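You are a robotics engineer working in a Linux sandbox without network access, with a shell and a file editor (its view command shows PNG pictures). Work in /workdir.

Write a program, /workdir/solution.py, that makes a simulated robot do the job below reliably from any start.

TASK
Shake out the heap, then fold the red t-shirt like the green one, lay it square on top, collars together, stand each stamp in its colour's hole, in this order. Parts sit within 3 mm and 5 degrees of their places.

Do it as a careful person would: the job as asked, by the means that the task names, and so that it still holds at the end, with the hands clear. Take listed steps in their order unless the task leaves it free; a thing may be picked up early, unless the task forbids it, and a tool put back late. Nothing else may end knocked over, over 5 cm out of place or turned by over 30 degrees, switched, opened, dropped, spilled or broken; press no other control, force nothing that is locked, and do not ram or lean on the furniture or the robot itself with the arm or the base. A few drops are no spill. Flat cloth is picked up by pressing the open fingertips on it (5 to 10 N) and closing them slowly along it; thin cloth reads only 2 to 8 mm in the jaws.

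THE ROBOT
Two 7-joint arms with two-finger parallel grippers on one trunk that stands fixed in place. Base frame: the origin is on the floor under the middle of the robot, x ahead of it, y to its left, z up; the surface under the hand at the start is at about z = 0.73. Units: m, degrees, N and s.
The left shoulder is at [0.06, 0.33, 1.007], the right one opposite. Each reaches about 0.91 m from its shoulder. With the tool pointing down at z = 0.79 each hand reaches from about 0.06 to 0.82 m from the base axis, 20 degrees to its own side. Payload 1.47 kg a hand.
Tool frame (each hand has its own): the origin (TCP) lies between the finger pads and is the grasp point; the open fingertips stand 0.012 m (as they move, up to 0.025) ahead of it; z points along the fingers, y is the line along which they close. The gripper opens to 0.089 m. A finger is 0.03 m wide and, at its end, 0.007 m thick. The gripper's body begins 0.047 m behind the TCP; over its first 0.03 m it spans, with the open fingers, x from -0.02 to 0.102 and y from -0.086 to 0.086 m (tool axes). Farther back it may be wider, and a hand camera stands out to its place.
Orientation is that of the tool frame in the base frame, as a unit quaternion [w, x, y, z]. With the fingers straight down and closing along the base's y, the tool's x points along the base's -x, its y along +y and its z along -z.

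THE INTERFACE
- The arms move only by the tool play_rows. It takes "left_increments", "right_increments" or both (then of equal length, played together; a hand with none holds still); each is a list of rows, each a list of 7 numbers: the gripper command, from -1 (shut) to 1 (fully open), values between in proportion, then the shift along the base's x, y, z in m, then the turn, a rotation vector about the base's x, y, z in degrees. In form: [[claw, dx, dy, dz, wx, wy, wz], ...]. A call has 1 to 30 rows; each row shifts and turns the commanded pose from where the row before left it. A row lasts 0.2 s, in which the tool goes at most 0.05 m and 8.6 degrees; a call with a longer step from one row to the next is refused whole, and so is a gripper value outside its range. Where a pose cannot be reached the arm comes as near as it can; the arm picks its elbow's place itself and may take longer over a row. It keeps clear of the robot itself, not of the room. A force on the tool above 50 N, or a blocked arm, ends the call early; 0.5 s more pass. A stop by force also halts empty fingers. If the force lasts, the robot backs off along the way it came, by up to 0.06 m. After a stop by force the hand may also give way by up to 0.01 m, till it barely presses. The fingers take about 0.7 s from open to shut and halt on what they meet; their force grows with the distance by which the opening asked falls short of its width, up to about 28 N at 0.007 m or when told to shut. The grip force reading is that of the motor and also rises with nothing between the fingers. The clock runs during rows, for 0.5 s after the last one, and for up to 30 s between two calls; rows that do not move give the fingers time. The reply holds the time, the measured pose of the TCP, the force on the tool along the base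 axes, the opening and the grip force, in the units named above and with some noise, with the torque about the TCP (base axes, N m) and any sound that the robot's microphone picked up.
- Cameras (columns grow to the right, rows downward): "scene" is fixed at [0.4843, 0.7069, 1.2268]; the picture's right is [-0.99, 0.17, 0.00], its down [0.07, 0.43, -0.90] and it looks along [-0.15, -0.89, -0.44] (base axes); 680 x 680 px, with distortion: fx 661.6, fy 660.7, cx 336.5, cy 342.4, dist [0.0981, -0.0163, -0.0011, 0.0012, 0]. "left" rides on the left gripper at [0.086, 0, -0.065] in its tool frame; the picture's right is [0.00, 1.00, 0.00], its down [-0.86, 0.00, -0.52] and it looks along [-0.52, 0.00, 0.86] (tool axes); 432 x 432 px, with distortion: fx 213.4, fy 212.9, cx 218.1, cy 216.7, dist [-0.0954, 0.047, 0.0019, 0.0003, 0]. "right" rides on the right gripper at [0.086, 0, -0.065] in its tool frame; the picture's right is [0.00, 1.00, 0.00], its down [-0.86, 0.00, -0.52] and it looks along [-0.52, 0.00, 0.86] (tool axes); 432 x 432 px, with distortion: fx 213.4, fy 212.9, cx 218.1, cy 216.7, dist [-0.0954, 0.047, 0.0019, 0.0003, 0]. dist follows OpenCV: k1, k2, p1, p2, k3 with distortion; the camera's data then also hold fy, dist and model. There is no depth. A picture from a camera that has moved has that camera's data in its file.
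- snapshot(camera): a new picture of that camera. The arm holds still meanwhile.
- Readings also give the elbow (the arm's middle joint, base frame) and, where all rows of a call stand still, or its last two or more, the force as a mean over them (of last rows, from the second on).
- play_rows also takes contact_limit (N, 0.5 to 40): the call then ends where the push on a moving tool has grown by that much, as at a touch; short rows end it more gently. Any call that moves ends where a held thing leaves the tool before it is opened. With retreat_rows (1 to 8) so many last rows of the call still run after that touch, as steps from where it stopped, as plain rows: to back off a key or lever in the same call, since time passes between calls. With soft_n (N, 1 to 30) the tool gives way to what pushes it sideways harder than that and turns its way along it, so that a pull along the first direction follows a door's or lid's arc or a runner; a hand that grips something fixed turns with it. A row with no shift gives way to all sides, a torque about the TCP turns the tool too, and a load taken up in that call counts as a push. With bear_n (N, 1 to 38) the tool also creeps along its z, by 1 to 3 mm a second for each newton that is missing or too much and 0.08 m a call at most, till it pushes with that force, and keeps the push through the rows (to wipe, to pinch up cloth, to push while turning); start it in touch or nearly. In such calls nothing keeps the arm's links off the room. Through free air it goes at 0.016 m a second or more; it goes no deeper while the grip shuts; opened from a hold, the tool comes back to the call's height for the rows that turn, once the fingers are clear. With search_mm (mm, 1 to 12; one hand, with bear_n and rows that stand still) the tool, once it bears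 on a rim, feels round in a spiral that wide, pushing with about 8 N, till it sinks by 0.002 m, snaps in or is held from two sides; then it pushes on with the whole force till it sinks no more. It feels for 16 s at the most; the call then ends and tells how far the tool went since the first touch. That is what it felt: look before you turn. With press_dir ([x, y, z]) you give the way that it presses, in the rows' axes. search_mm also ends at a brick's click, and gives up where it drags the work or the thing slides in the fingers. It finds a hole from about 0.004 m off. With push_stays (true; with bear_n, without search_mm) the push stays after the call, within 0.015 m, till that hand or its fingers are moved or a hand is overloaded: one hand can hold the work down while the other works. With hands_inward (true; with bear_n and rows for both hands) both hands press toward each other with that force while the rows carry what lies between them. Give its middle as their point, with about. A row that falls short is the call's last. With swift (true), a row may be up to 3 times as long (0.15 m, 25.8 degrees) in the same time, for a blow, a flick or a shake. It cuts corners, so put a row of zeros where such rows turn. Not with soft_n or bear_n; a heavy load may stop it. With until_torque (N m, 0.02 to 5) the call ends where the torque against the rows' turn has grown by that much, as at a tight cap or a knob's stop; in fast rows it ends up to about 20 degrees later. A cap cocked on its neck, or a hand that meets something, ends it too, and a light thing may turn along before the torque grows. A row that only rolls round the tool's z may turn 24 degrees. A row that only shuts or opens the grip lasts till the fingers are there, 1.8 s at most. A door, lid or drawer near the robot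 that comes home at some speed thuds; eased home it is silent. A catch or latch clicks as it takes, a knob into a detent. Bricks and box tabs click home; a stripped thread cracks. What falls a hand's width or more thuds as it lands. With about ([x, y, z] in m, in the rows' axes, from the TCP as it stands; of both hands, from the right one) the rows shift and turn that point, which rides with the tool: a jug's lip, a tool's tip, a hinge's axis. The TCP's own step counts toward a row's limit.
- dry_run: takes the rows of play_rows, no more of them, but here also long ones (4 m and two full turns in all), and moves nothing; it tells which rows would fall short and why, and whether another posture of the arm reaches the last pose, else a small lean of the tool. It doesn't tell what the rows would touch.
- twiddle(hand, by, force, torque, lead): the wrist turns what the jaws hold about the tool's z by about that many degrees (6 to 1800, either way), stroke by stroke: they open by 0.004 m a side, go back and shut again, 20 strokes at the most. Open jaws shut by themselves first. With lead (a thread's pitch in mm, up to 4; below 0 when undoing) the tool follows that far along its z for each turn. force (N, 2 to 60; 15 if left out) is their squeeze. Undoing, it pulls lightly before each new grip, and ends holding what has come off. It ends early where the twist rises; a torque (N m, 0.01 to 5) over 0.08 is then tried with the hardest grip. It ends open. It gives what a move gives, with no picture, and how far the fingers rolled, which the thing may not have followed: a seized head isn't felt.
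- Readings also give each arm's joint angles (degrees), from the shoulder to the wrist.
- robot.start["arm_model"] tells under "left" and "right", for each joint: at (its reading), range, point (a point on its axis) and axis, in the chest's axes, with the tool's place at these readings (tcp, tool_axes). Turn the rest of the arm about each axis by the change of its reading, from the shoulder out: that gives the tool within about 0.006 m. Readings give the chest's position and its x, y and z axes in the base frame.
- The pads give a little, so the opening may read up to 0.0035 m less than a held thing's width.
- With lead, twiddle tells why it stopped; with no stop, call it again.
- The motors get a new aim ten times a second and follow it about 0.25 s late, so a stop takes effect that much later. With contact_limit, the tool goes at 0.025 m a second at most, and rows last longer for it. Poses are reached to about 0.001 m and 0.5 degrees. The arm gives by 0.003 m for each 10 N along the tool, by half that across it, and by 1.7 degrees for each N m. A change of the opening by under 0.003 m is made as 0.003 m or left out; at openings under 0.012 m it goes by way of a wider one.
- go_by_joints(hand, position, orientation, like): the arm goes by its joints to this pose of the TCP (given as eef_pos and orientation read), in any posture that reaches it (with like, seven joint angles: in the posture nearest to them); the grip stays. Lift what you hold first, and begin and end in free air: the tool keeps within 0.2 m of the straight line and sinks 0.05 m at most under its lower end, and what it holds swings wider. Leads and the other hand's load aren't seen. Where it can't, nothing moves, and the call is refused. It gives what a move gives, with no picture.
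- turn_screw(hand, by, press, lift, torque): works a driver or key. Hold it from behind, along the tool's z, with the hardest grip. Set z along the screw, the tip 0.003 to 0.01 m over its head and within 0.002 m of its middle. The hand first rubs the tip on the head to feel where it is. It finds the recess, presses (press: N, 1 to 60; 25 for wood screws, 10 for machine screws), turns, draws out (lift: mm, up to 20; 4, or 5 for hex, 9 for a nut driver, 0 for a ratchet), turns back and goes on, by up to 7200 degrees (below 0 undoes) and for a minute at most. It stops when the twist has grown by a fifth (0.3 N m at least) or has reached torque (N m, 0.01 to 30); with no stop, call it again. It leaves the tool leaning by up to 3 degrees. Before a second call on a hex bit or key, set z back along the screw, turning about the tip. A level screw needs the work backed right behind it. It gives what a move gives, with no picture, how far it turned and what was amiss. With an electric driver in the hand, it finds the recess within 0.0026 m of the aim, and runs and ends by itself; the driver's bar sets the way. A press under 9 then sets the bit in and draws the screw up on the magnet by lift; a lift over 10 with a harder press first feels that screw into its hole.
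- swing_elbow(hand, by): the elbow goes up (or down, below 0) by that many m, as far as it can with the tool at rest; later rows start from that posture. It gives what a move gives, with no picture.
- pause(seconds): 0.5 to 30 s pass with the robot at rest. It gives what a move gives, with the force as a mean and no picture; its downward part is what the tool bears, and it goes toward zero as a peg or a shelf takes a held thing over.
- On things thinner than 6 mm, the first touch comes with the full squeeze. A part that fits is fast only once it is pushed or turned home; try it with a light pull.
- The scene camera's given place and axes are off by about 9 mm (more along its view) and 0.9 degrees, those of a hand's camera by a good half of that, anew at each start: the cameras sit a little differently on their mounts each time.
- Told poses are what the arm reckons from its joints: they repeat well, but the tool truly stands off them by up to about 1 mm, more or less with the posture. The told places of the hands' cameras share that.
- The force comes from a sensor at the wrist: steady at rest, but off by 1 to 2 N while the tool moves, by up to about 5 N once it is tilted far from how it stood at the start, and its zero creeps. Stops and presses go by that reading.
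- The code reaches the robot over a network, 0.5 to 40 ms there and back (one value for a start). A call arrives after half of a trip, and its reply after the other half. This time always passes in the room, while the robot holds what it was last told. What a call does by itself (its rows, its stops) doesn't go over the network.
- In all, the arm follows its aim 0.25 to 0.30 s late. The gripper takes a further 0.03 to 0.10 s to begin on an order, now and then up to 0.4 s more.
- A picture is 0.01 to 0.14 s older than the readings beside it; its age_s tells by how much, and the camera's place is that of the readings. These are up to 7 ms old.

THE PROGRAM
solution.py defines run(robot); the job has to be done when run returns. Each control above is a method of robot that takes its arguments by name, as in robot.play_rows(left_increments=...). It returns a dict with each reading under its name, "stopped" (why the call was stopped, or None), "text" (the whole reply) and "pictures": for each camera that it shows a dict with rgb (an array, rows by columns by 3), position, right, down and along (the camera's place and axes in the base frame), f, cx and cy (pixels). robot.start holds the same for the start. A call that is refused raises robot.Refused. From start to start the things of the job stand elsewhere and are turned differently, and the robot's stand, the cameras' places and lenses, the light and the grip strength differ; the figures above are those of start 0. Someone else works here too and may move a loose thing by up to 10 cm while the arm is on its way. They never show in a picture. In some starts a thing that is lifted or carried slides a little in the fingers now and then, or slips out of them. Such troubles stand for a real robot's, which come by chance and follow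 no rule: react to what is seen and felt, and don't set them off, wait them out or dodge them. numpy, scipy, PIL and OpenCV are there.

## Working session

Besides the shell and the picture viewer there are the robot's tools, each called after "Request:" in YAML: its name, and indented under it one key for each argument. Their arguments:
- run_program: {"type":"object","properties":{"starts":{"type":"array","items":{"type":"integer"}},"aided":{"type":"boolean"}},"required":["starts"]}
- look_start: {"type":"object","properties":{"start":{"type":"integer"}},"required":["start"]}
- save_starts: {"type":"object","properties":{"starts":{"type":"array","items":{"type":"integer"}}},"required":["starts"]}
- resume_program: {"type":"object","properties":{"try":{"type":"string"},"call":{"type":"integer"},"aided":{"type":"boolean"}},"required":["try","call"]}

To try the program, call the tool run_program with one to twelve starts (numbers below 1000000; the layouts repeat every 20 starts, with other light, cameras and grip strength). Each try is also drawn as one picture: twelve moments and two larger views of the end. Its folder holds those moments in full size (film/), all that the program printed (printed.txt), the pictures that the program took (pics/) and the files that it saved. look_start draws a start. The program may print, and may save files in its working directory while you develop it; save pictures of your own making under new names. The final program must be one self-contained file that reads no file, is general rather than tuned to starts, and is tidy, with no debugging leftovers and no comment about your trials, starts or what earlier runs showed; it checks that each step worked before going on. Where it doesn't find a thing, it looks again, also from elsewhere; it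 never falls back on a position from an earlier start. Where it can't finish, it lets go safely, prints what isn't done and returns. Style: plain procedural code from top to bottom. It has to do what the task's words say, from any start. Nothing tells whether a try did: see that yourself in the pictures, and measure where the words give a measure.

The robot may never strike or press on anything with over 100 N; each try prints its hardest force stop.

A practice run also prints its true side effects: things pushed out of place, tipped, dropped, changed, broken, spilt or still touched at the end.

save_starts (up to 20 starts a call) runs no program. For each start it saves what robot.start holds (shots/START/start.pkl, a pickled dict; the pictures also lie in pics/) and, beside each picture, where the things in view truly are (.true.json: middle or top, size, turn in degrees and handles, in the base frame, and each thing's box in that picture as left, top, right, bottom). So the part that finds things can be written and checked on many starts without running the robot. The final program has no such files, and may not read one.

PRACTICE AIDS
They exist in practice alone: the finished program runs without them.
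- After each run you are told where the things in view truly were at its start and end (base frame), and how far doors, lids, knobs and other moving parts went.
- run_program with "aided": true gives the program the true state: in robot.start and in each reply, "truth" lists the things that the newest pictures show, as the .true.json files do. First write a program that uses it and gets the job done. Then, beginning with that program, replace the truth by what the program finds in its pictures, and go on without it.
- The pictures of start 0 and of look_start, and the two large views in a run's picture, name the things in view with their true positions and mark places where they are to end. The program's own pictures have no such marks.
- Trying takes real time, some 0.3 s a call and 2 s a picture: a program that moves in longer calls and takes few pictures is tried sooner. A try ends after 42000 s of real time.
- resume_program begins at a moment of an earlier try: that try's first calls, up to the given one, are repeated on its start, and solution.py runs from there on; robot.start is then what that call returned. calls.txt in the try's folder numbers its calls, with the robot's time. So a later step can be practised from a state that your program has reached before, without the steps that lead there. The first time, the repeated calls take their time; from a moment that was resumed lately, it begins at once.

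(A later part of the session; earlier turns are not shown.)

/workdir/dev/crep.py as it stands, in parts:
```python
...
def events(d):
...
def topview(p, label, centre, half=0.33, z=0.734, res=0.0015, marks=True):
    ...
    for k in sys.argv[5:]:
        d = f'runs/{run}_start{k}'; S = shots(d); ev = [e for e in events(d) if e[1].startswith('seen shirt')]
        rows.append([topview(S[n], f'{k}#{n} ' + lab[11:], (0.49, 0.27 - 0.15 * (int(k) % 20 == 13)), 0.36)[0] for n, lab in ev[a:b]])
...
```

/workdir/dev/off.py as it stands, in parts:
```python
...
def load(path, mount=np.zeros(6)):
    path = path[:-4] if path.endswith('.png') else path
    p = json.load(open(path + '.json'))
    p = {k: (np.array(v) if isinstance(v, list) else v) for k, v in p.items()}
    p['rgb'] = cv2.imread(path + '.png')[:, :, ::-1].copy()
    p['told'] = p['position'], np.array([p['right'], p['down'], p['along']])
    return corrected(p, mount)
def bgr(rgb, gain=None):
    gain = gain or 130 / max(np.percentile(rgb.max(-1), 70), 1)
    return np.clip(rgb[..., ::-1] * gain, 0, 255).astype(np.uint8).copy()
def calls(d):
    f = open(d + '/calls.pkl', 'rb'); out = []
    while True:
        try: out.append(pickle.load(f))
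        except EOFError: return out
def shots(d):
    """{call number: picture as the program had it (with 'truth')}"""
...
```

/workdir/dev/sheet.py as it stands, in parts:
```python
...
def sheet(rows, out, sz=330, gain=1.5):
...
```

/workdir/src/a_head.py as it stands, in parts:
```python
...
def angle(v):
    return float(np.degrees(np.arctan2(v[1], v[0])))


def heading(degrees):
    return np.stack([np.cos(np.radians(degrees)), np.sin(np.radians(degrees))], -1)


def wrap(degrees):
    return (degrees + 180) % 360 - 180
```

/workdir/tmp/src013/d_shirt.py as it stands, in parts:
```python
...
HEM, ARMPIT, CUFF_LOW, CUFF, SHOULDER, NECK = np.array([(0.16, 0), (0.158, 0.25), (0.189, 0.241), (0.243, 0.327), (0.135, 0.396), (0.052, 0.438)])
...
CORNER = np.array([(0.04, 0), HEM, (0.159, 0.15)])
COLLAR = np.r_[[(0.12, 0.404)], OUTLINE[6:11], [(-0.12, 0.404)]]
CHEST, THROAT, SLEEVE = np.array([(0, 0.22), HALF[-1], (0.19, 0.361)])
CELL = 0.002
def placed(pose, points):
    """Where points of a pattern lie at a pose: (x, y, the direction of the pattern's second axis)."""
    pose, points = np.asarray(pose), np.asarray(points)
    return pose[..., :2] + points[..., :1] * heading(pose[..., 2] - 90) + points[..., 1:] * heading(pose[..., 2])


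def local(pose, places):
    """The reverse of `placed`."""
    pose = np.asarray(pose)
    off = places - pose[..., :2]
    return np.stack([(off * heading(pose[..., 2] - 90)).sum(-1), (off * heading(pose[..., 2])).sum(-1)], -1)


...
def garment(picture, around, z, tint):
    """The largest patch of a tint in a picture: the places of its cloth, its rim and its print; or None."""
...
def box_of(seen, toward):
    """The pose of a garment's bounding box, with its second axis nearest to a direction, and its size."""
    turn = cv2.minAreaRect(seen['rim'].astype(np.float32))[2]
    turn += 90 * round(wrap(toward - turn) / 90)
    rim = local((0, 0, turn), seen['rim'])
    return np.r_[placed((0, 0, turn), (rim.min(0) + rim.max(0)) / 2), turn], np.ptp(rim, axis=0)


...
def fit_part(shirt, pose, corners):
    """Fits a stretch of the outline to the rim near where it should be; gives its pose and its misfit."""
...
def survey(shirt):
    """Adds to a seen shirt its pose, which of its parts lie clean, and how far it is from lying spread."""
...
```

View /workdir/tmp/a.png

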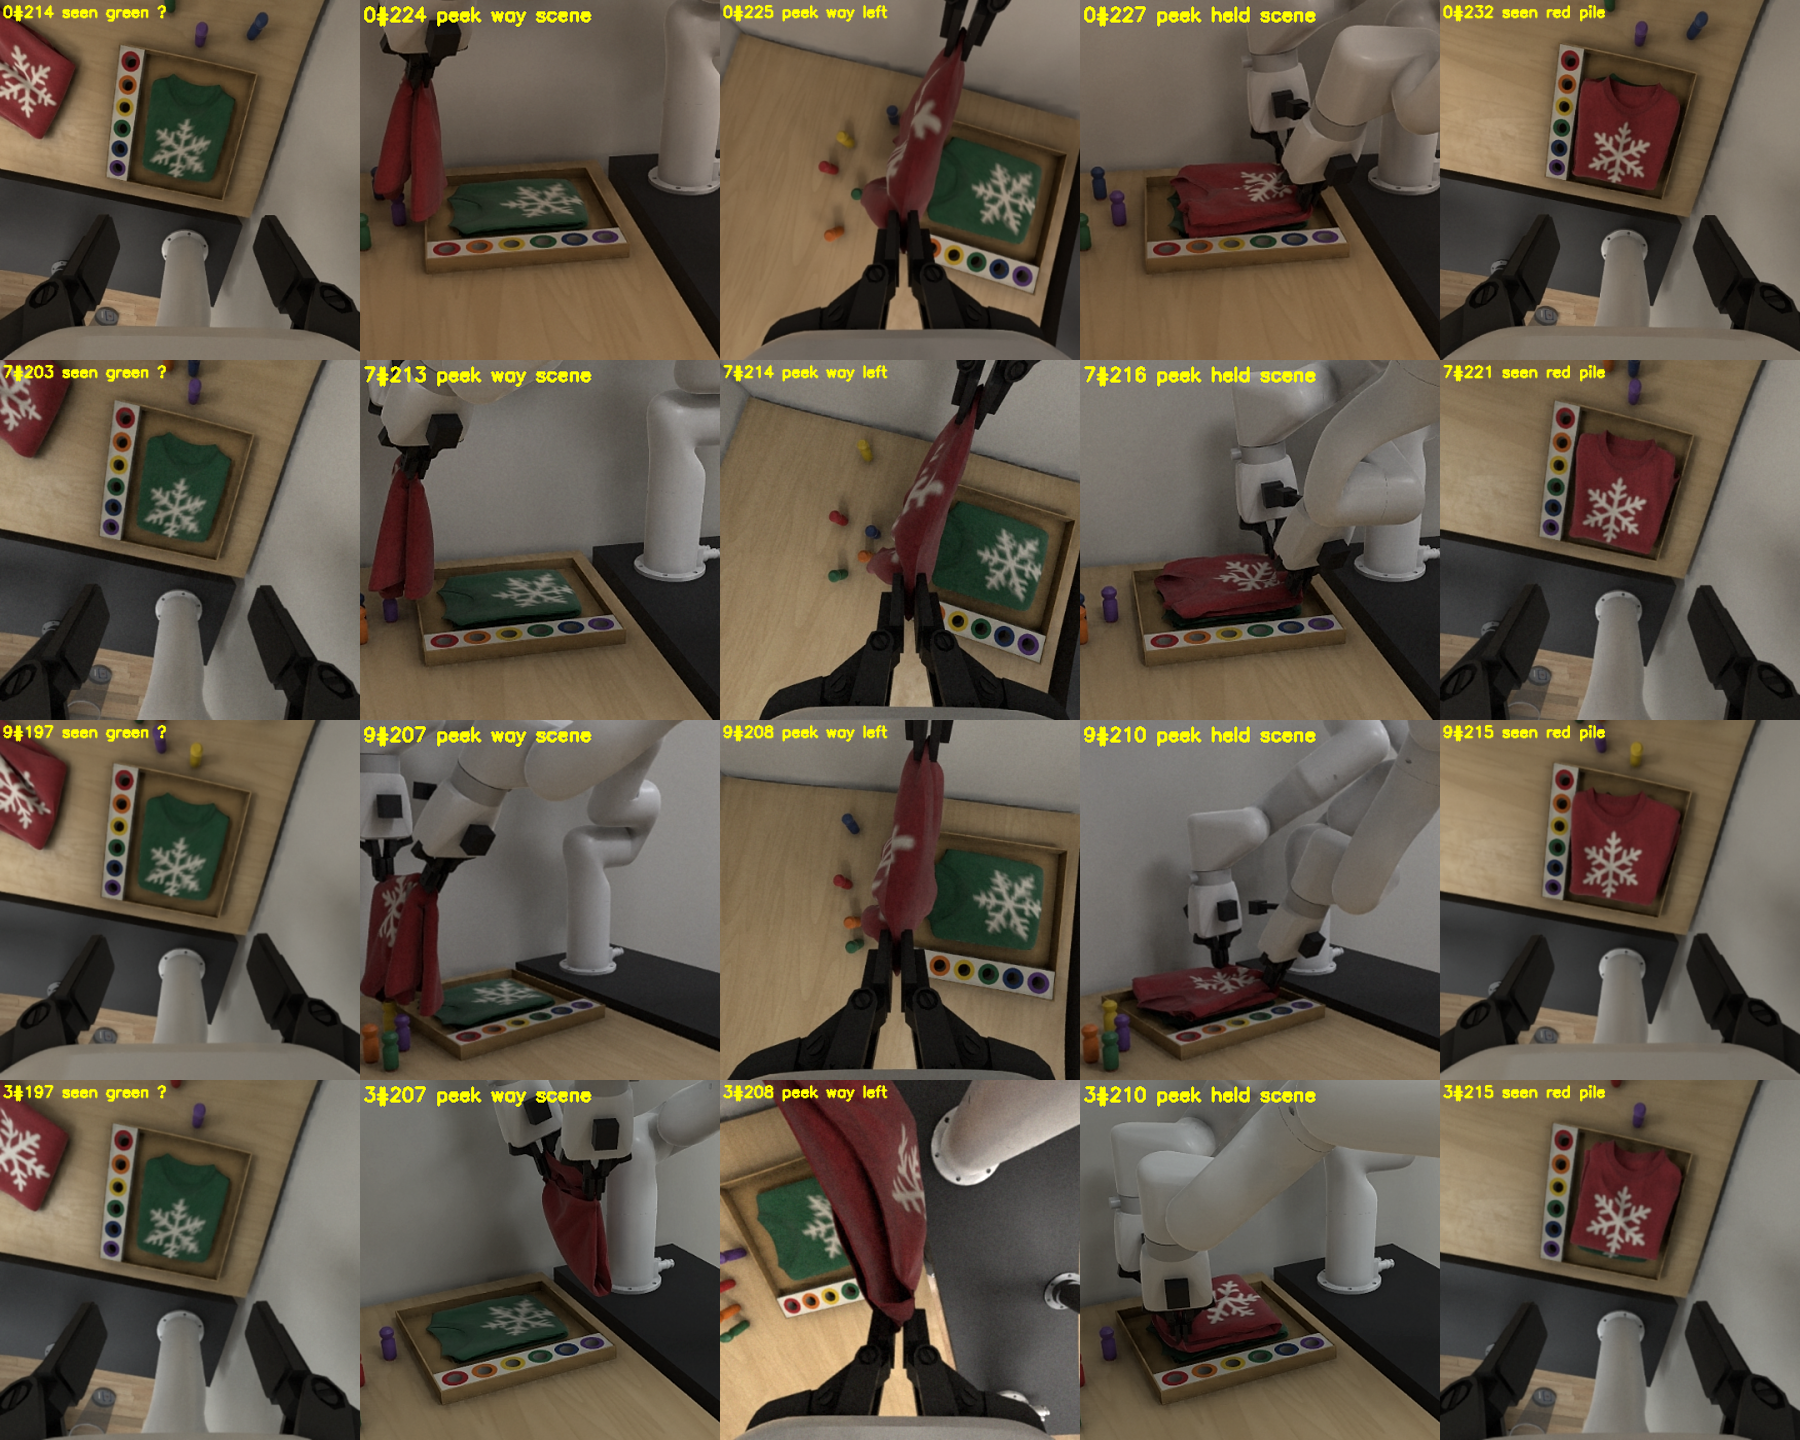

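```bash
cd /workdir && python3 - <<'E'
import sys; sys.path.insert(0,'/workdir/dev')
from crep import *
for k in (0,3,7,9):
    last=None
    for n,(name,kw,r,st) in enumerate(calls(f'runs/013_start{k}')):
        for t in r.get('truth',[]):
            if t['name']=='gift tray':
                v=(t['centre'][:2],t['yaw'])
                if v!=last: print(k,n+1,v,end=' | ')
                last=v
    print()
E
grep -n "\* depth\|\* off\|\* hole" runs/013_start0/log.txt | cut -c1-120; cat tmp/c12.py; grep -h "FOLDED\|REFIT" runs/013_start*/log.txt | cut -c1-250
```

```text
0 1 ([0.367, -0.245], -90.0) | 0 260 ([0.363, -0.241], -91.0) | 0 282 ([0.362, -0.24], -91.0) | 0 311 ([0.36, -0.238], -91.0) | 0 333 ([0.36, -0.237], -90.0) | 0 347 ([0.36, -0.236], -90.0) | 
3 1 ([0.367, -0.245], -90.0) | 3 242 ([0.366, -0.245], -90.0) | 3 307 ([0.364, -0.245], -90.0) | 3 330 ([0.364, -0.245], -89.0) | 
7 1 ([0.367, -0.245], -90.0) | 7 291 ([0.361, -0.25], -89.0) | 7 318 ([0.353, -0.248], -88.0) | 
9 1 ([0.367, -0.245], -90.0) | 9 276 ([0.368, -0.245], -90.0) | 
401:  * hole [ 0.2523 -0.1267] [ 0.2515 -0.1267]
403:  * off [-0.0008  0.0002]
408:  * depth 0.0175
411:  * depth 0.0021
441:  * hole [ 0.2961 -0.1209] [ 0.2964 -0.1207]
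443:  * off [-0.0003  0.0005]
448:  * depth 0.0004
462:  * hole [ 0.3423 -0.1216] [ 0.3417 -0.1215]
464:  * off [-0.0005 -0.0009]
469:  * depth 0.0005
483:  * hole [ 0.3878 -0.1224] [ 0.3871 -0.1217]
485:  * off [-0.0002 -0.0003]
490:  * depth 0.0181
494:  * depth 0.0007
521:  * hole [ 0.4303 -0.12  ] [ 0.4308 -0.1203]
523:  * off [-0.0005 -0.0004]
528:  * depth -0.0004
542:  * hole [ 0.4769 -0.1208] [ 0.4756 -0.1194]
544:  * off [-0.0006 -0.0003]
549:  * depth 0.0001
"""Crease positions: c12.py RUN"""
import sys; sys.path.insert(0,'/workdir/dev')
from crep import *
data=pickle.load(open('tmp/states%s.pkl'%sys.argv[1],'rb'))
ups=(0.02,0.1,0.2,0.28,0.34,0.38,0.40)
for i,e in enumerate(data):
    if not e['lab'].startswith('fold'): continue
    if not data[i-1]['lab'].startswith('fold'):
        s0=survey(data[i-1]['shirt']); pose=s0['pose']
        P_=[l for l in open('runs/%s_start%d/log.txt'%(sys.argv[1],e['k'])) if l.startswith('  * P ')]
        print(e['k'],'sleeves',np.round(list(s0['sleeves'].values()),3),re.findall(r"fold_hold': [\d.]+",P_[0]))
    r=local(pose,e['shirt']['rim'])
    f=lambda s:[int(1000*(s*r[np.abs(r[:,1]-u)<0.004,0]).max(initial=-1)) for u in ups]
    t=e['t']; c=local(pose,np.array(t['own_corners']+[t['neck']])[:,:2])
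    print('  ',e['n'],e['lab'],'+',f(1),'-',f(-1),'up',(1000*r[:,1].min()).round(),(1000*r[:,1].max()).round(),'true',(1000*c).round().astype(int).tolist())
  * REFIT [   0.5526    0.426  -113.3405] [   0.5351    0.4253 -110.3405] 0.0022829059 [   0.5305    0.4387 -111.3405] 0.0010788958
  * FOLDED 1 True [   0.5428    0.4311 -113.2809] (array([  0.5293,   0.2067, 249.2417]), array([0.3424, 0.4486])) [0.2488 0.2612 0.2575 0.2528 0.3343 0.2263]
  * FOLDED -1 True [   0.5428    0.4311 -113.2809] (array([   0.4684,    0.23  , -114.0343]), array([0.1984, 0.4456])) [0.1925 0.197  0.1901 0.187  0.1836 0.1746]
  * FOLDED 0 True (array([   0.4121,    0.1234, -113.5523]), array([0.2083, 0.2195])) [0.1988 0.198  0.2025 0.2059 0.2069 0.199 ] 1431
  * REFIT [   0.5526    0.4269 -110.4443] [   0.5386    0.4299 -110.4443] 0.0014516315 [   0.5476    0.4399 -110.4443] 0.0012533448
  * FOLDED 1 True [   0.5433    0.4282 -110.4527] (array([  0.543 ,   0.2068, 250.0169]), array([0.3414, 0.4414])) [0.243  0.25   0.2486 0.2488 0.3366 0.236 ]
  * FOLDED -1 True [   0.5433    0.4282 -110.4527] (array([   0.4844,    0.23  , -110.5561]), array([0.1891, 0.4405])) [0.1831 0.1875 0.188  0.1868 0.1816 0.1798]
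  * FOLDED 0 False (array([  0.4794,   0.2224, 249.9439]), array([0.1892, 0.4406])) [0.1837 0.188  0.188  0.1868 0.181  0.1729] 0
  * FOLDED 0 False (array([  0.4737,   0.2159, 251.5647]), array([0.191, 0.437])) [0.1834 0.1897 0.1897 0.1878 0.1828 0.1771] 0
  * REFIT [   0.6438    0.3928 -117.4324] [   0.6315    0.4005 -118.4324] 0.0017000404 [   0.6201    0.4105 -115.4324] 0.0024206154
  * FOLDED 1 True [   0.6347    0.3958 -118.12  ] (array([  0.5776,   0.1913, 242.8076]), array([0.2767, 0.4423])) [0.2442 0.2486 0.246  0.2451 0.2666 0.2406]
  * FOLDED -1 True [   0.6347    0.3958 -118.12  ] (array([  0.55  ,   0.2067, 242.049 ]), array([0.1886, 0.4443])) [0.1834 0.1871 0.1869 0.1862 0.1841 0.1654]
  * FOLDED 0 None (array([  0.5496,   0.2065, 242.0205]), array([0.189 , 0.4451])) [0.1834 0.1871 0.1869 0.1853 0.1825 0.1638] 0
  * REFIT [   0.5963    0.4021 -115.8594] [   0.5857    0.4154 -114.8594] 0.0013536485 [   0.5913    0.4179 -114.8594] 0.0012140939
  * FOLDED 1 True [   0.5914    0.4157 -114.9856] (array([  0.5614,   0.1871, 246.8014]), array([0.3459, 0.4391])) [0.2455 0.25   0.2537 0.2939 0.3422 0.2466]
  * FOLDED -1 True [   0.5914    0.4157 -114.9856] (array([   0.5118,    0.2151, -115.3197]), array([0.2009, 0.4449])) [0.1879 0.1933 0.1986 0.196  0.196  0.1888]
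  * FOLDED 0 True (array([  0.4717,   0.1263, 245.7723]), array([0.209 , 0.2296])) [0.187  0.2087 0.2061 0.2041 0.2033 0.2006] 1402
  * REFIT [   0.5606    0.4206 -112.4508] [   0.5476    0.4246 -112.4508] 0.0011475254 [   0.5536    0.4316 -112.4508] 0.0010944013
  * FOLDED 1 True [   0.5522    0.4226 -112.7451] (array([  0.5438,   0.1996, 248.7908]), array([0.3433, 0.4429])) [0.2477 0.2493 0.2493 0.2484 0.339  0.2322]
  * FOLDED -1 True [   0.5522    0.4226 -112.7451] (array([   0.4858,    0.2258, -112.751 ]), array([0.1911, 0.4462])) [0.1812 0.1857 0.1894 0.1888 0.1857 0.1802]
  * FOLDED 0 True (array([   0.4363,    0.1157, -113.2861]), array([0.2049, 0.2151])) [0.1917 0.2027 0.2019 0.197  0.1946 0.1928] 1503
  * REFIT [   0.6523    0.3945 -114.4348] [   0.6469    0.4023 -115.4348] 0.00097107096 [   0.6302    0.4145 -112.4348] 0.0012053486
  * FOLDED 1 True [   0.6502    0.3977 -115.8701] (array([  0.5891,   0.1944, 245.4042]), array([0.2654, 0.4414])) [0.2561 0.2569 0.2534 0.247  0.2524 0.2167]
  * FOLDED -1 True [   0.6502    0.3977 -115.8701] (array([  0.5678,   0.2044, 245.8545]), array([0.1987, 0.4438])) [0.1935 0.1915 0.1962 0.1962 0.1925 0.1828]
  * FOLDED 0 True (array([  0.5288,   0.2068, -80.5377]), array([0.2262, 0.094 ])) [0.0569 0.075  0.0855 0.1519 0.1723 0.1805] 0
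  * REFIT [   0.5359    0.4163 -108.3934] [   0.5263    0.4232 -109.3934] 0.0018720551 [   0.5369    0.4303 -108.3934] 0.0015877283
  * FOLDED 1 True [   0.5302    0.419  -107.9946] (array([  0.5313,   0.1988, 252.3091]), array([0.3409, 0.4375])) [0.2524 0.2569 0.2574 0.2827 0.3391 0.2492]
  * FOLDED -1 True [   0.5302    0.419  -107.9946] (array([  0.474 ,   0.2201, 252.3499]), array([0.2081, 0.4407])) [0.1998 0.2038 0.2068 0.2031 0.2044 0.1999]
  * FOLDED 0 True (array([   0.4406,    0.1118, -109.4401]), array([0.2117, 0.22  ])) [0.1992 0.2061 0.2068 0.21   0.2107 0.2088] 1402
  * REFIT [   0.6191    0.3892 -114.8561] [   0.612     0.3964 -117.8561] 0.0009530498 [   0.581     0.4096 -111.8561] 0.0019396613
  * FOLDED 1 True [   0.6128    0.3868 -117.1093] (array([  0.5724,   0.1783, 245.7941]), array([0.3085, 0.4407])) [0.2571 0.2542 0.2506 0.2453 0.291  0.215 ]
  * FOLDED -1 True [   0.6128    0.3868 -117.1093] (array([  0.5284,   0.1997, 244.9831]), array([0.1874, 0.442 ])) [0.1843 0.1845 0.1834 0.1791 0.1809 0.1701]
  * FOLDED 0 True (array([  0.4891,   0.1208, 245.4099]), array([0.1937, 0.2174])) [0.1629 0.1862 0.187  0.189  0.1898 0.1898] 1305
  * REFIT [   0.5984    0.4003 -116.3771] [   0.5887    0.4135 -115.3771] 0.00088257703 [   0.6178    0.4062 -119.3771] 0.0013723808
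  * FOLDED 1 True [   0.5944    0.4138 -116.0793] (array([  0.5569,   0.1897, 246.9911]), array([0.3446, 0.4384])) [0.2526 0.2547 0.2634 0.2642 0.3359 0.26  ]
  * FOLDED -1 True [   0.5944    0.4138 -116.0793] (array([   0.5041,    0.2209, -116.1226]), array([0.2076, 0.4425])) [0.1906 0.1977 0.2013 0.2049 0.2013 0.195 ]
  * FOLDED 0 True (array([   0.4681,    0.1398, -118.2016]), array([0.2135, 0.2409])) [0.1486 0.2075 0.2095 0.212  0.2113 0.2121] 1465
  * REFIT [   0.5432    0.4229 -110.4518] [   0.5312    0.4199 -110.4518] 0.0019287869 [   0.5199    0.4369 -108.4518] 0.0011664422
  * FOLDED 1 True [   0.5359    0.4182 -111.4033] (array([  0.5342,   0.1997, 250.6806]), array([0.3369, 0.4441])) [0.2448 0.2517 0.2474 0.2474 0.334  0.2309]
  * FOLDED -1 True [   0.5359    0.4182 -111.4033] (array([   0.4727,    0.2183, -112.0113]), array([0.2048, 0.4404])) [0.2035 0.1983 0.1928 0.1857 0.1771 0.1712]
  * FOLDED 0 True (array([  0.4339,   0.1189, 252.1811]), array([0.205 , 0.2271])) [0.1854 0.2043 0.2024 0.2031 0.2012 0.1961] 1122
```

```bash
cd /workdir && cat > tmp/c12.py <<'E'
"""Crease positions in the shirt's own frame: c12.py RUN"""
import sys; sys.path.insert(0,'/workdir/dev')
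from crep import *
data=pickle.load(open('tmp/states%s.pkl'%sys.argv[1],'rb'))
ups=(0.02,0.1,0.2,0.28,0.34,0.38,0.40); A=[];B=[]
for i,e in enumerate(data):
    if not e['lab'].startswith('fold'): continue
    sh=e['shirt']; first=not data[i-1]['lab'].startswith('fold')
    if first:
        pose0=survey(data[i-1]['shirt'])['pose']
        pose,m=fit_part(sh,pose0,np.r_[COLLAR[1:],[SHOULDER*(-1,1)]][:-1]); fit,m2=fit_part(sh,pose0,CORNER*(-1,1))
        foot=placed(fit,HEM*(-1,1))+0.16*heading(pose0[2]-90); pose=np.r_[foot,angle(placed(pose,THROAT)-foot)]
        shift=local(pose0,pose[:2]),wrap(pose[2]-pose0[2])
    r=local(pose,sh['rim'])
    f=lambda s:np.array([int(1000*(s*r[np.abs(r[:,1]-u)<0.004,0]).max(initial=-1)) for u in ups])
    if first: c1=f(1); print(e['k'],'shift',np.round(shift[0],3),round(shift[1],1),'first',c1,'other',f(-1)); A.append(c1)
    else: print('      second',f(1)+f(-1)-c1,'width',f(1)+f(-1),'moved',(f(1)-c1)[[0,3,5]]); B.append(f(1)+f(-1)-c1)
print(np.mean(A,0),np.std(A,0)); print(np.mean(B,0),np.std(B,0))
E
python3 tmp/c12.py 013
```

```text
0 shift [ 0.015 -0.   ] 0.5 first [95 95 89 87 87 85 85] other [160 164 164 225 248 172 125]
      second [ 97 101  98  96  95  90  88] width [192 196 187 183 182 175 173] moved [-15 -13 -12]
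1 shift [ 0.017 -0.003] 1.4 first [86 88 89 87 89 89 88] other [159 160 157 220 237 179 133]
      second [ 96 100  98  94  93  92  89] width [182 188 187 181 182 181 177] moved [-15 -14 -14]
3 shift [ 0.013 -0.002] 0.9 first [88 90 90 85 88 85 84] other [160 160 160 223 241 174 130]
      second [93 97 98 99 98 95 94] width [181 187 188 184 186 180 178] moved [-15 -11 -12]
5 shift [ 0.008 -0.002] -0.6 first [96 96 93 90 93 86 81] other [159 159 157 155 165 157 110]
      second [ 91  98 103 102  97 102  97] width [187 194 196 192 190 188 178] moved [ -9  -8 -10]
6 shift [ 0.01  -0.001] 1.0 first [94 98 95 95 99 99 95] other [156 157 159 220 220 164 117]
      second [105 104 109 107 105 101  99] width [199 202 204 202 204 200 194] moved [-3 -5 -6]
7 shift [0.01  0.006] -1.6 first [97 95 87 86 87 85 84] other [159 157 157 213 196 135 104]
      second [87 91 91 92 93 85 79] width [184 186 178 178 180 170 163] moved [-14 -11 -11]
8 shift [ 0.015 -0.01 ] 1.0 first [ 89  94 105  98  99  97  96] other [162 159 161 215 242 180 157]
      second [102 104 100 101 102 101  98] width [191 198 205 199 201 198 194] moved [-6 -6 -5]
9 shift [0.013 0.005] 0.4 first [89 87 85 82 84 83 82] other [158 162 161 229 239 168 113]
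      second [112 110 100  96  92  88  87] width [201 197 185 178 176 171 169] moved [-12 -13 -15]
10 shift [0.014 0.001] -0.6 first [89 90 88 84 87 82 73] other [159 157 158 176 185 175 120]
      second [96 97 98 97 92 87 80] width [185 187 186 181 179 169 153] moved [-14 -12 -12]
18 shift [ 0.014 -0.01 ] 1.4 first [83 91 92 92 97 97 96] other [161 157 160 222 242 175 144]
      second [104 102 105 102  99  94  92] width [187 193 197 194 196 191 188] moved [-10  -9 -11]
[90.6 92.4 91.3 88.6 91.  88.8 86.4] [4.4091 3.4986 5.3488 4.8208 5.2726 6.0795 7.088 ]
[ 98.3 100.4 100.   98.6  96.6  93.5  90.3] [7.0718 4.8826 4.6043 4.2474 4.2237 5.8864 6.694 ]
```

```bash
cd /workdir && awk '/\* HALF/{f=1} f{print} /STEP half/{if(f&&++n==2) exit}' runs/013_start1/log.txt | grep -v "look\|TRUE\|option" | cut -c1-330 | head -50; cat > tmp/c19.py <<'E'
"""Pictures of one step: c19.py RUN size marker lanes"""
import sys; sys.path.insert(0,'/workdir/dev')
from crep import *
run=sys.argv[1]; size=int(sys.argv[2]); rows=[]
for k in sys.argv[4:]:
    d=f'runs/{run}_start{k}'; S=shots(d); L=open(d+'/log.txt').read().split('\n')
    a=[i for i,l in enumerate(L) if sys.argv[3] in l]
    if not a: continue
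    ns=[int(re.match(r'#(\d+)',l)[1]) for l in L[a[0]:] if 'SNAP' in l][:5]; row=[]
    for n in ns:
        p=S[n]; im=bgr(p['rgb'])
        if p['cam']=='scene': im=im[280:680,130:530].copy()
        cv2.putText(im,f'{k}#{n} {p["cam"]}',(3,20),0,0.6,(0,255,255),2); row.append(im)
    rows.append(row)
sheet(rows,'tmp/a.png',size)
E
python3 tmp/c19.py 013 340 "* HALF" 1 0 9 7
```

```text
  * HALF [   0.4083    0.0233 -110.5561] [ 0.0857 -0.0178 -0.0857 -0.0222] 0.4405 0.187
#205 go_by_joints n=0 t=386.0 dt=5.6 real=3 | l [0.44   0.4002 1.0996] w=0.0888 F=[-0.5, 0.1, 0.2] J=[-10, -17, -1, 113, 0, 84, -47]
#206 go_by_joints n=0 t=388.3 dt=2.3 real=2 | r [ 0.5199 -0.27    1.1198] w=0.0888 F=[0.0, 0.1, 0.1] J=[96, 18, -102, 93, 18, 91, -150]
#207 play_rows n=11 t=391.0 dt=2.7 real=2 | l [0.3472 0.0689 0.8443] w=0.0361 F=[-0.4, 0.1, 0.2] J=[7, -5, 36, 144, 5, 40, 2] | r [0.4893 0.0199 0.8459] w=0.0356 F=[-0.3, 0.7, 0.1] J=[68, 45, -53, 91, 57, 86, -143]
#208 SNAP left
  * differ left 0.0237
#209 SNAP right
  * differ right 0.0888
#210 play_rows n=4 t=392.6 dt=1.6 real=7 | l [0.3496 0.0685 0.7584] w=0.0364 F=[-1.4, 1.1, 6.0] J=[8, 12, 32, 146, -16, 25, 17] | r [0.4908 0.0205 0.7611] w=0.0361 F=[-0.2, 0.6, 6.9] J=[65, 53, -48, 92, 63, 79, -149]
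#211 play_rows n=5 t=394.4 dt=1.8 real=21 | l [0.3479 0.0692 0.7672] w=0.0 F=[-0.5, 0.1, -0.2] J=[8, 10, 33, 146, -13, 26, 15] | r [0.4891 0.0197 0.7697] w=0.0028 F=[-0.2, 0.7, 0.2] J=[66, 52, -48, 93, 62, 79, -148]
   > stopped in row 5 (left hand): the held thing left the tool; the commanded pose is now the measured one
#212 play_rows n=3 t=395.9 dt=1.5 real=14 | l [0.3479 0.0693 0.7672] w=0.04 F=[-0.4, -0.2, -0.4] J=[8, 10, 33, 146, -13, 26, 15]
#213 play_rows n=11 t=398.7 dt=2.8 real=25 | l [0.4395 0.4012 1.1003] w=0.0885 F=[-0.3, 0.1, -0.1] J=[-9, -17, -1, 113, 0, 85, -47]
#214 play_rows n=3 t=400.2 dt=1.5 real=9 | r [0.4892 0.0198 0.7698] w=0.0395 F=[-0.1, 0.5, 0.0] J=[66, 52, -48, 93, 62, 79, -148]
#215 play_rows n=11 t=403.0 dt=2.8 real=4 | r [ 0.5195 -0.2701  1.1204] w=0.0885 F=[0.0, 0.1, -0.2] J=[98, 15, -102, 93, 14, 90, -148]
  * STEP half False
#216 go_by_joints n=0 t=404.3 dt=1.3 real=1 | l [0.4399 0.3996 1.1004] w=0.0885 F=[-0.5, 0.2, 0.2] J=[-12, -17, 1, 113, 0, 85, -26]
#217 play_rows n=7 t=406.2 dt=1.9 real=1 | l [0.4028 0.2392 1.2257] w=0.0885 F=[-0.4, 0.1, -0.2] J=[-6, -30, 12, 105, 8, 90, -8]
#218 SNAP left
#219 play_rows n=6 t=408.0 dt=1.8 real=1 | l [0.44   0.3998 1.1002] w=0.0885 F=[-0.7, -0.2, 0.4] J=[-11, -17, 0, 113, 0, 85, -25]
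  * SEEN shirt
  * FOLDED 0 False (array([  0.4794,   0.2224, 249.9439]), array([0.1892, 0.4406])) [0.1837 0.188  0.188  0.1868 0.181  0.1729] 0
  * HALF [  0.4065   0.0145 249.9439] [ 0.0866 -0.0211 -0.0866 -0.0248] 0.4406 0.1791
#220 go_by_joints n=0 t=412.6 dt=4.6 real=2 | l [0.4397 0.3999 1.0997] w=0.0885 F=[-0.6, 0.0, 0.2] J=[-8, -18, -2, 113, -1, 84, -46]
#221 go_by_joints n=0 t=413.4 dt=0.8 real=1 | r [ 0.5194 -0.2702  1.1201] w=0.0885 F=[0.1, 0.2, 0.1] J=[96, 18, -102, 93, 17, 91, -151]
#222 play_rows n=12 t=416.3 dt=2.9 real=2 | l [0.3558 0.0865 0.8389] w=0.0356 F=[2.2, 43.0, 0.6] J=[6, -7, 33, 148, 12, 35, -1] | r [ 0.4912 -0.0071  0.8426] w=0.0361 F=[-3.0, -42.8, -0.1] J=[79, 39, -59, 104, 54, 70, -148]
#223 SNAP left
  * differ left 0.0118
#224 SNAP right
  * differ right 0.0828
#225 play_rows n=4 t=418.2 dt=1.9 real=9 | l [0.356  0.0832 0.7587] w=0.0361 F=[-0.5, -0.3, 2.5] J=[1, 10, 35, 150, -4, 18, 13] | r [ 0.4924 -0.0061  0.7605] w=0.0361 F=[-0.5, 0.6, 2.3] J=[73, 46, -50, 105, 62, 64, -155]
   > stops so far: 1, the hardest at 58 N
   > stopped in row 4 (left hand): the force on the tool passed its limit at 58 N (the readings are from after the stop) (hand on the other arm); the commanded pose is now the measured one
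#226 play_rows n=3 t=419.3 dt=1.1 real=13 | l [0.3558 0.0842 0.7584] w=0.0403 F=[-0.3, 1.2, 3.3] J=[3, 10, 34, 150, -7, 19, 15] | r [ 0.4929 -0.0082  0.7604] w=0.04 F=[-0.7, -1.2, -0.6] J=[74, 47, -51, 105, 61, 64, -153]
   > stops so far: 1, the hardest at 58 N
#227 play_rows n=12 t=422.3 dt=3.0 real=7 | l [0.4403 0.4031 1.0991] w=0.0885 F=[-0.3, -0.3, -0.1] J=[-16, -17, 5, 113, 0, 84, -39] | r [ 0.5212 -0.271   1.1206] w=0.0885 F=[0.0, 0.4, -0.3] J=[98, 16, -102, 94, 14, 90, -150]
   > stops so far: 1, the hardest at 58 N
  * STEP half False
```

View /workdir/tmp/a.png

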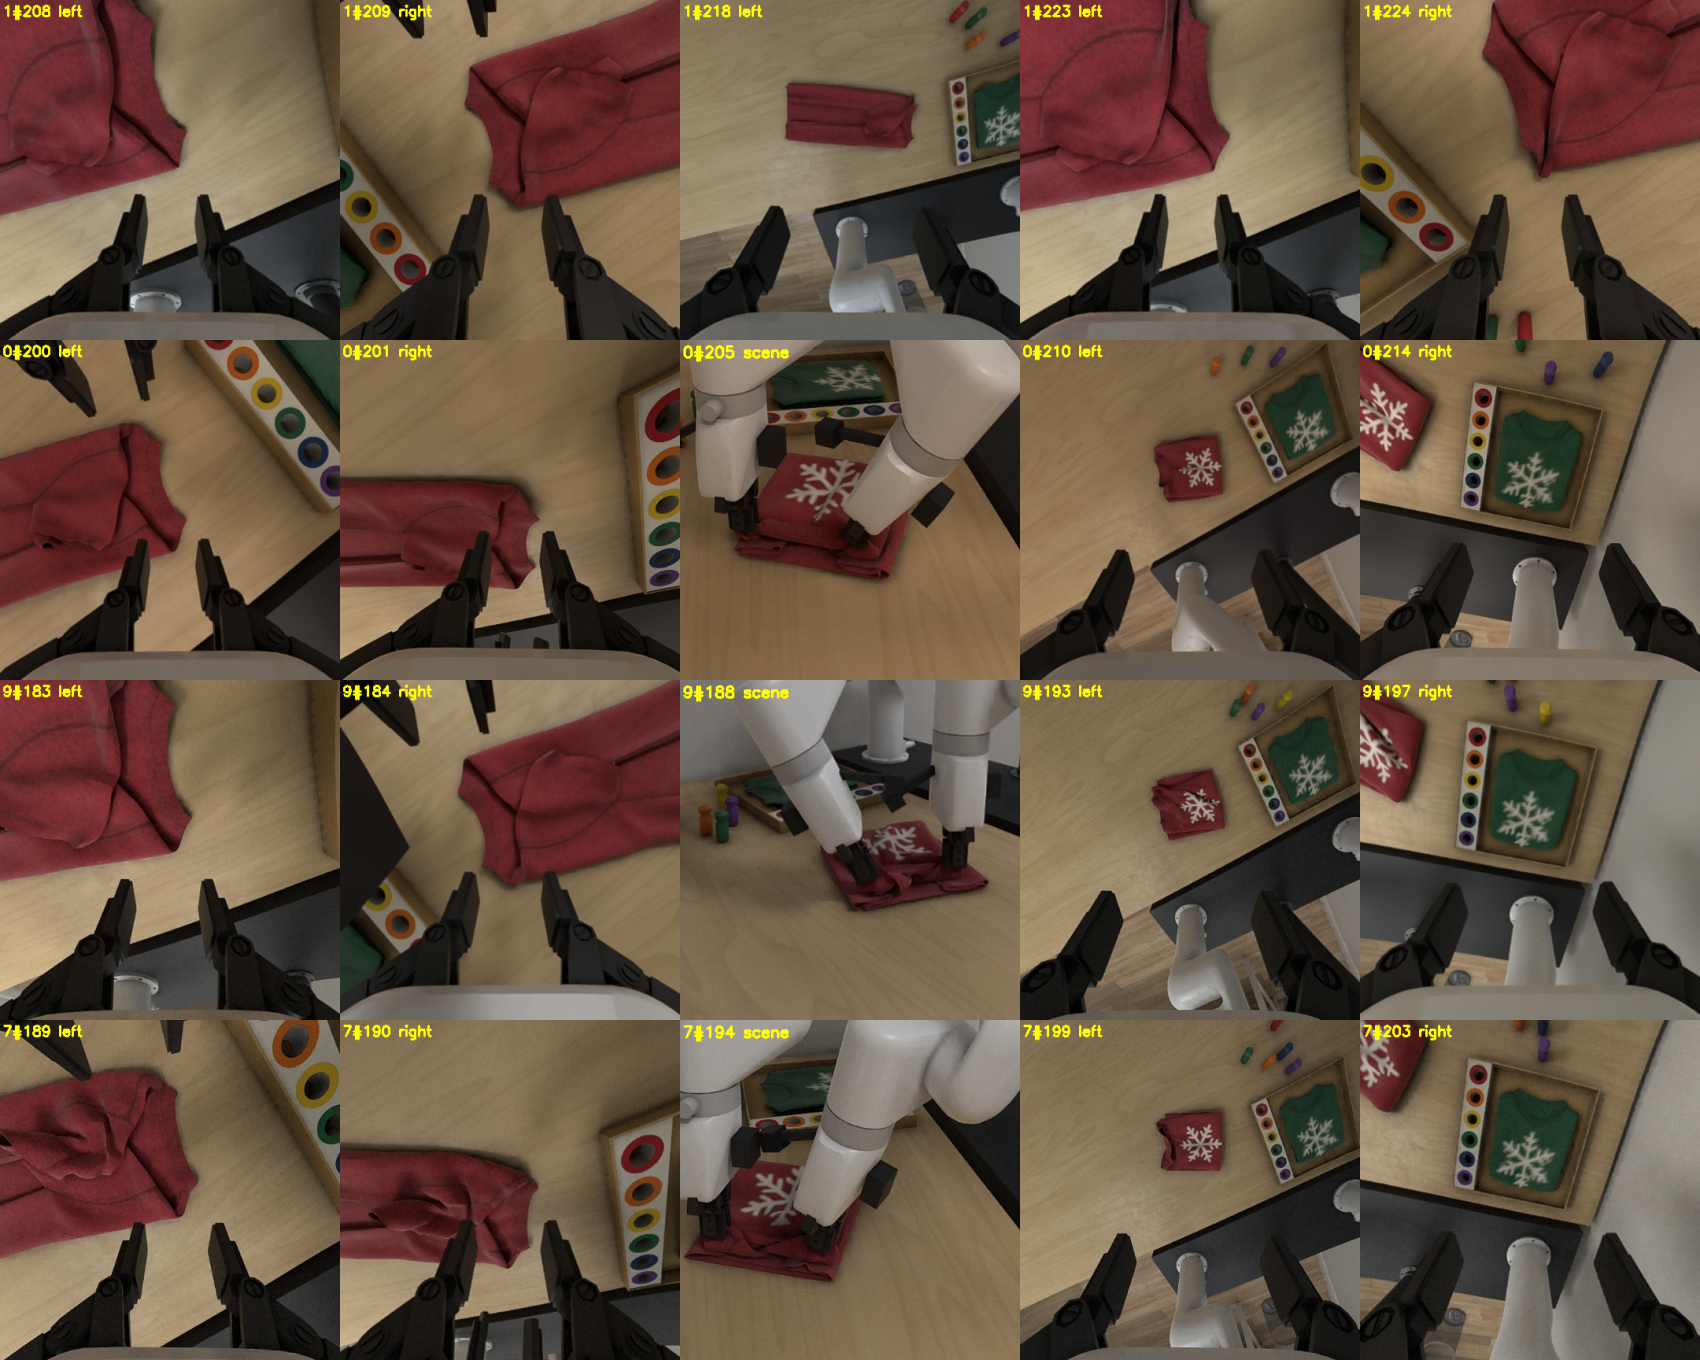

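```bash
cd /workdir && cat > tmp/c20.py <<'E'
"""Green and red on the pile with outlines: c20.py RUN size lanes"""
import sys; sys.path.insert(0,'/workdir/dev')
from crep import *
run=sys.argv[1]; size=int(sys.argv[2]); rows=[[],[]]
for k in sys.argv[3:]:
    d=f'runs/{run}_start{k}'; S=shots(d); ev=events(d)
    for row,tint,z in zip(rows,('green','red'),(0.745,0.764)):
        m=[n for n,lab in ev if lab.startswith('seen '+tint)]
        if not m: row.append(np.zeros((9,9,3),np.uint8)); continue
        p=S[m[-1]]; g=p['truth']['folded green t-shirt']; c=np.array(g['centre'][:2])
        im,pix=topview(p,f'{k}#{m[-1]}',c,0.16,z,0.0006)
        seen=garment(p,c,z,tint); box,sz=box_of(seen,0); print(k,tint,box,sz,len(seen['cloth'])*CELL**2/sz.prod(),len(seen['print']),local(box,np.median(seen['print'],0)))
        for q in pix(seen['rim']): cv2.circle(im,tuple(q),1,(0,255,255),-1)
        cv2.polylines(im,[pix(placed((*c,g['yaw']+90),np.array(g['size'][:2])/2*np.array([(1,1),(1,-1),(-1,-1),(-1,1)])))],True,(255,255,0),1)
        row.append(im)
sheet(rows,'tmp/a.png',size)
E
python3 tmp/c20.py 013 470 0 3 7 9
```

```text
0 green [ 0.366 -0.266  0.   ] [0.18  0.218] 0.7548419979612626 1799 [-0.    -0.043]
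0 red [ 0.3582 -0.2639  0.6903] [0.214  0.2284] 0.755030146444636 1344 [ 0.0005 -0.0472]
3 green [ 0.365 -0.268  0.   ] [0.18 0.22] 0.7361616161616149 1920 [-0.    -0.044]
3 red [ 0.3872 -0.2772 -1.3019] [0.2099 0.23  ] 0.699103695435154 1494 [-0.0061 -0.0483]
7 green [ 0.365 -0.268  0.   ] [0.18  0.216] 0.7853909465020563 1881 [-0.    -0.044]
7 red [ 0.3584 -0.2695 -1.3639] [0.2221 0.2391] 0.6969567361957442 1488 [-0.0046 -0.0376]
9 green [ 0.367 -0.268  0.   ] [0.18  0.216] 0.7542181069958835 1915 [-0.    -0.044]
9 red [ 0.3697 -0.2704  1.5074] [0.2299 0.2375] 0.7231579860316665 1434 [-0.0175 -0.0403]
```

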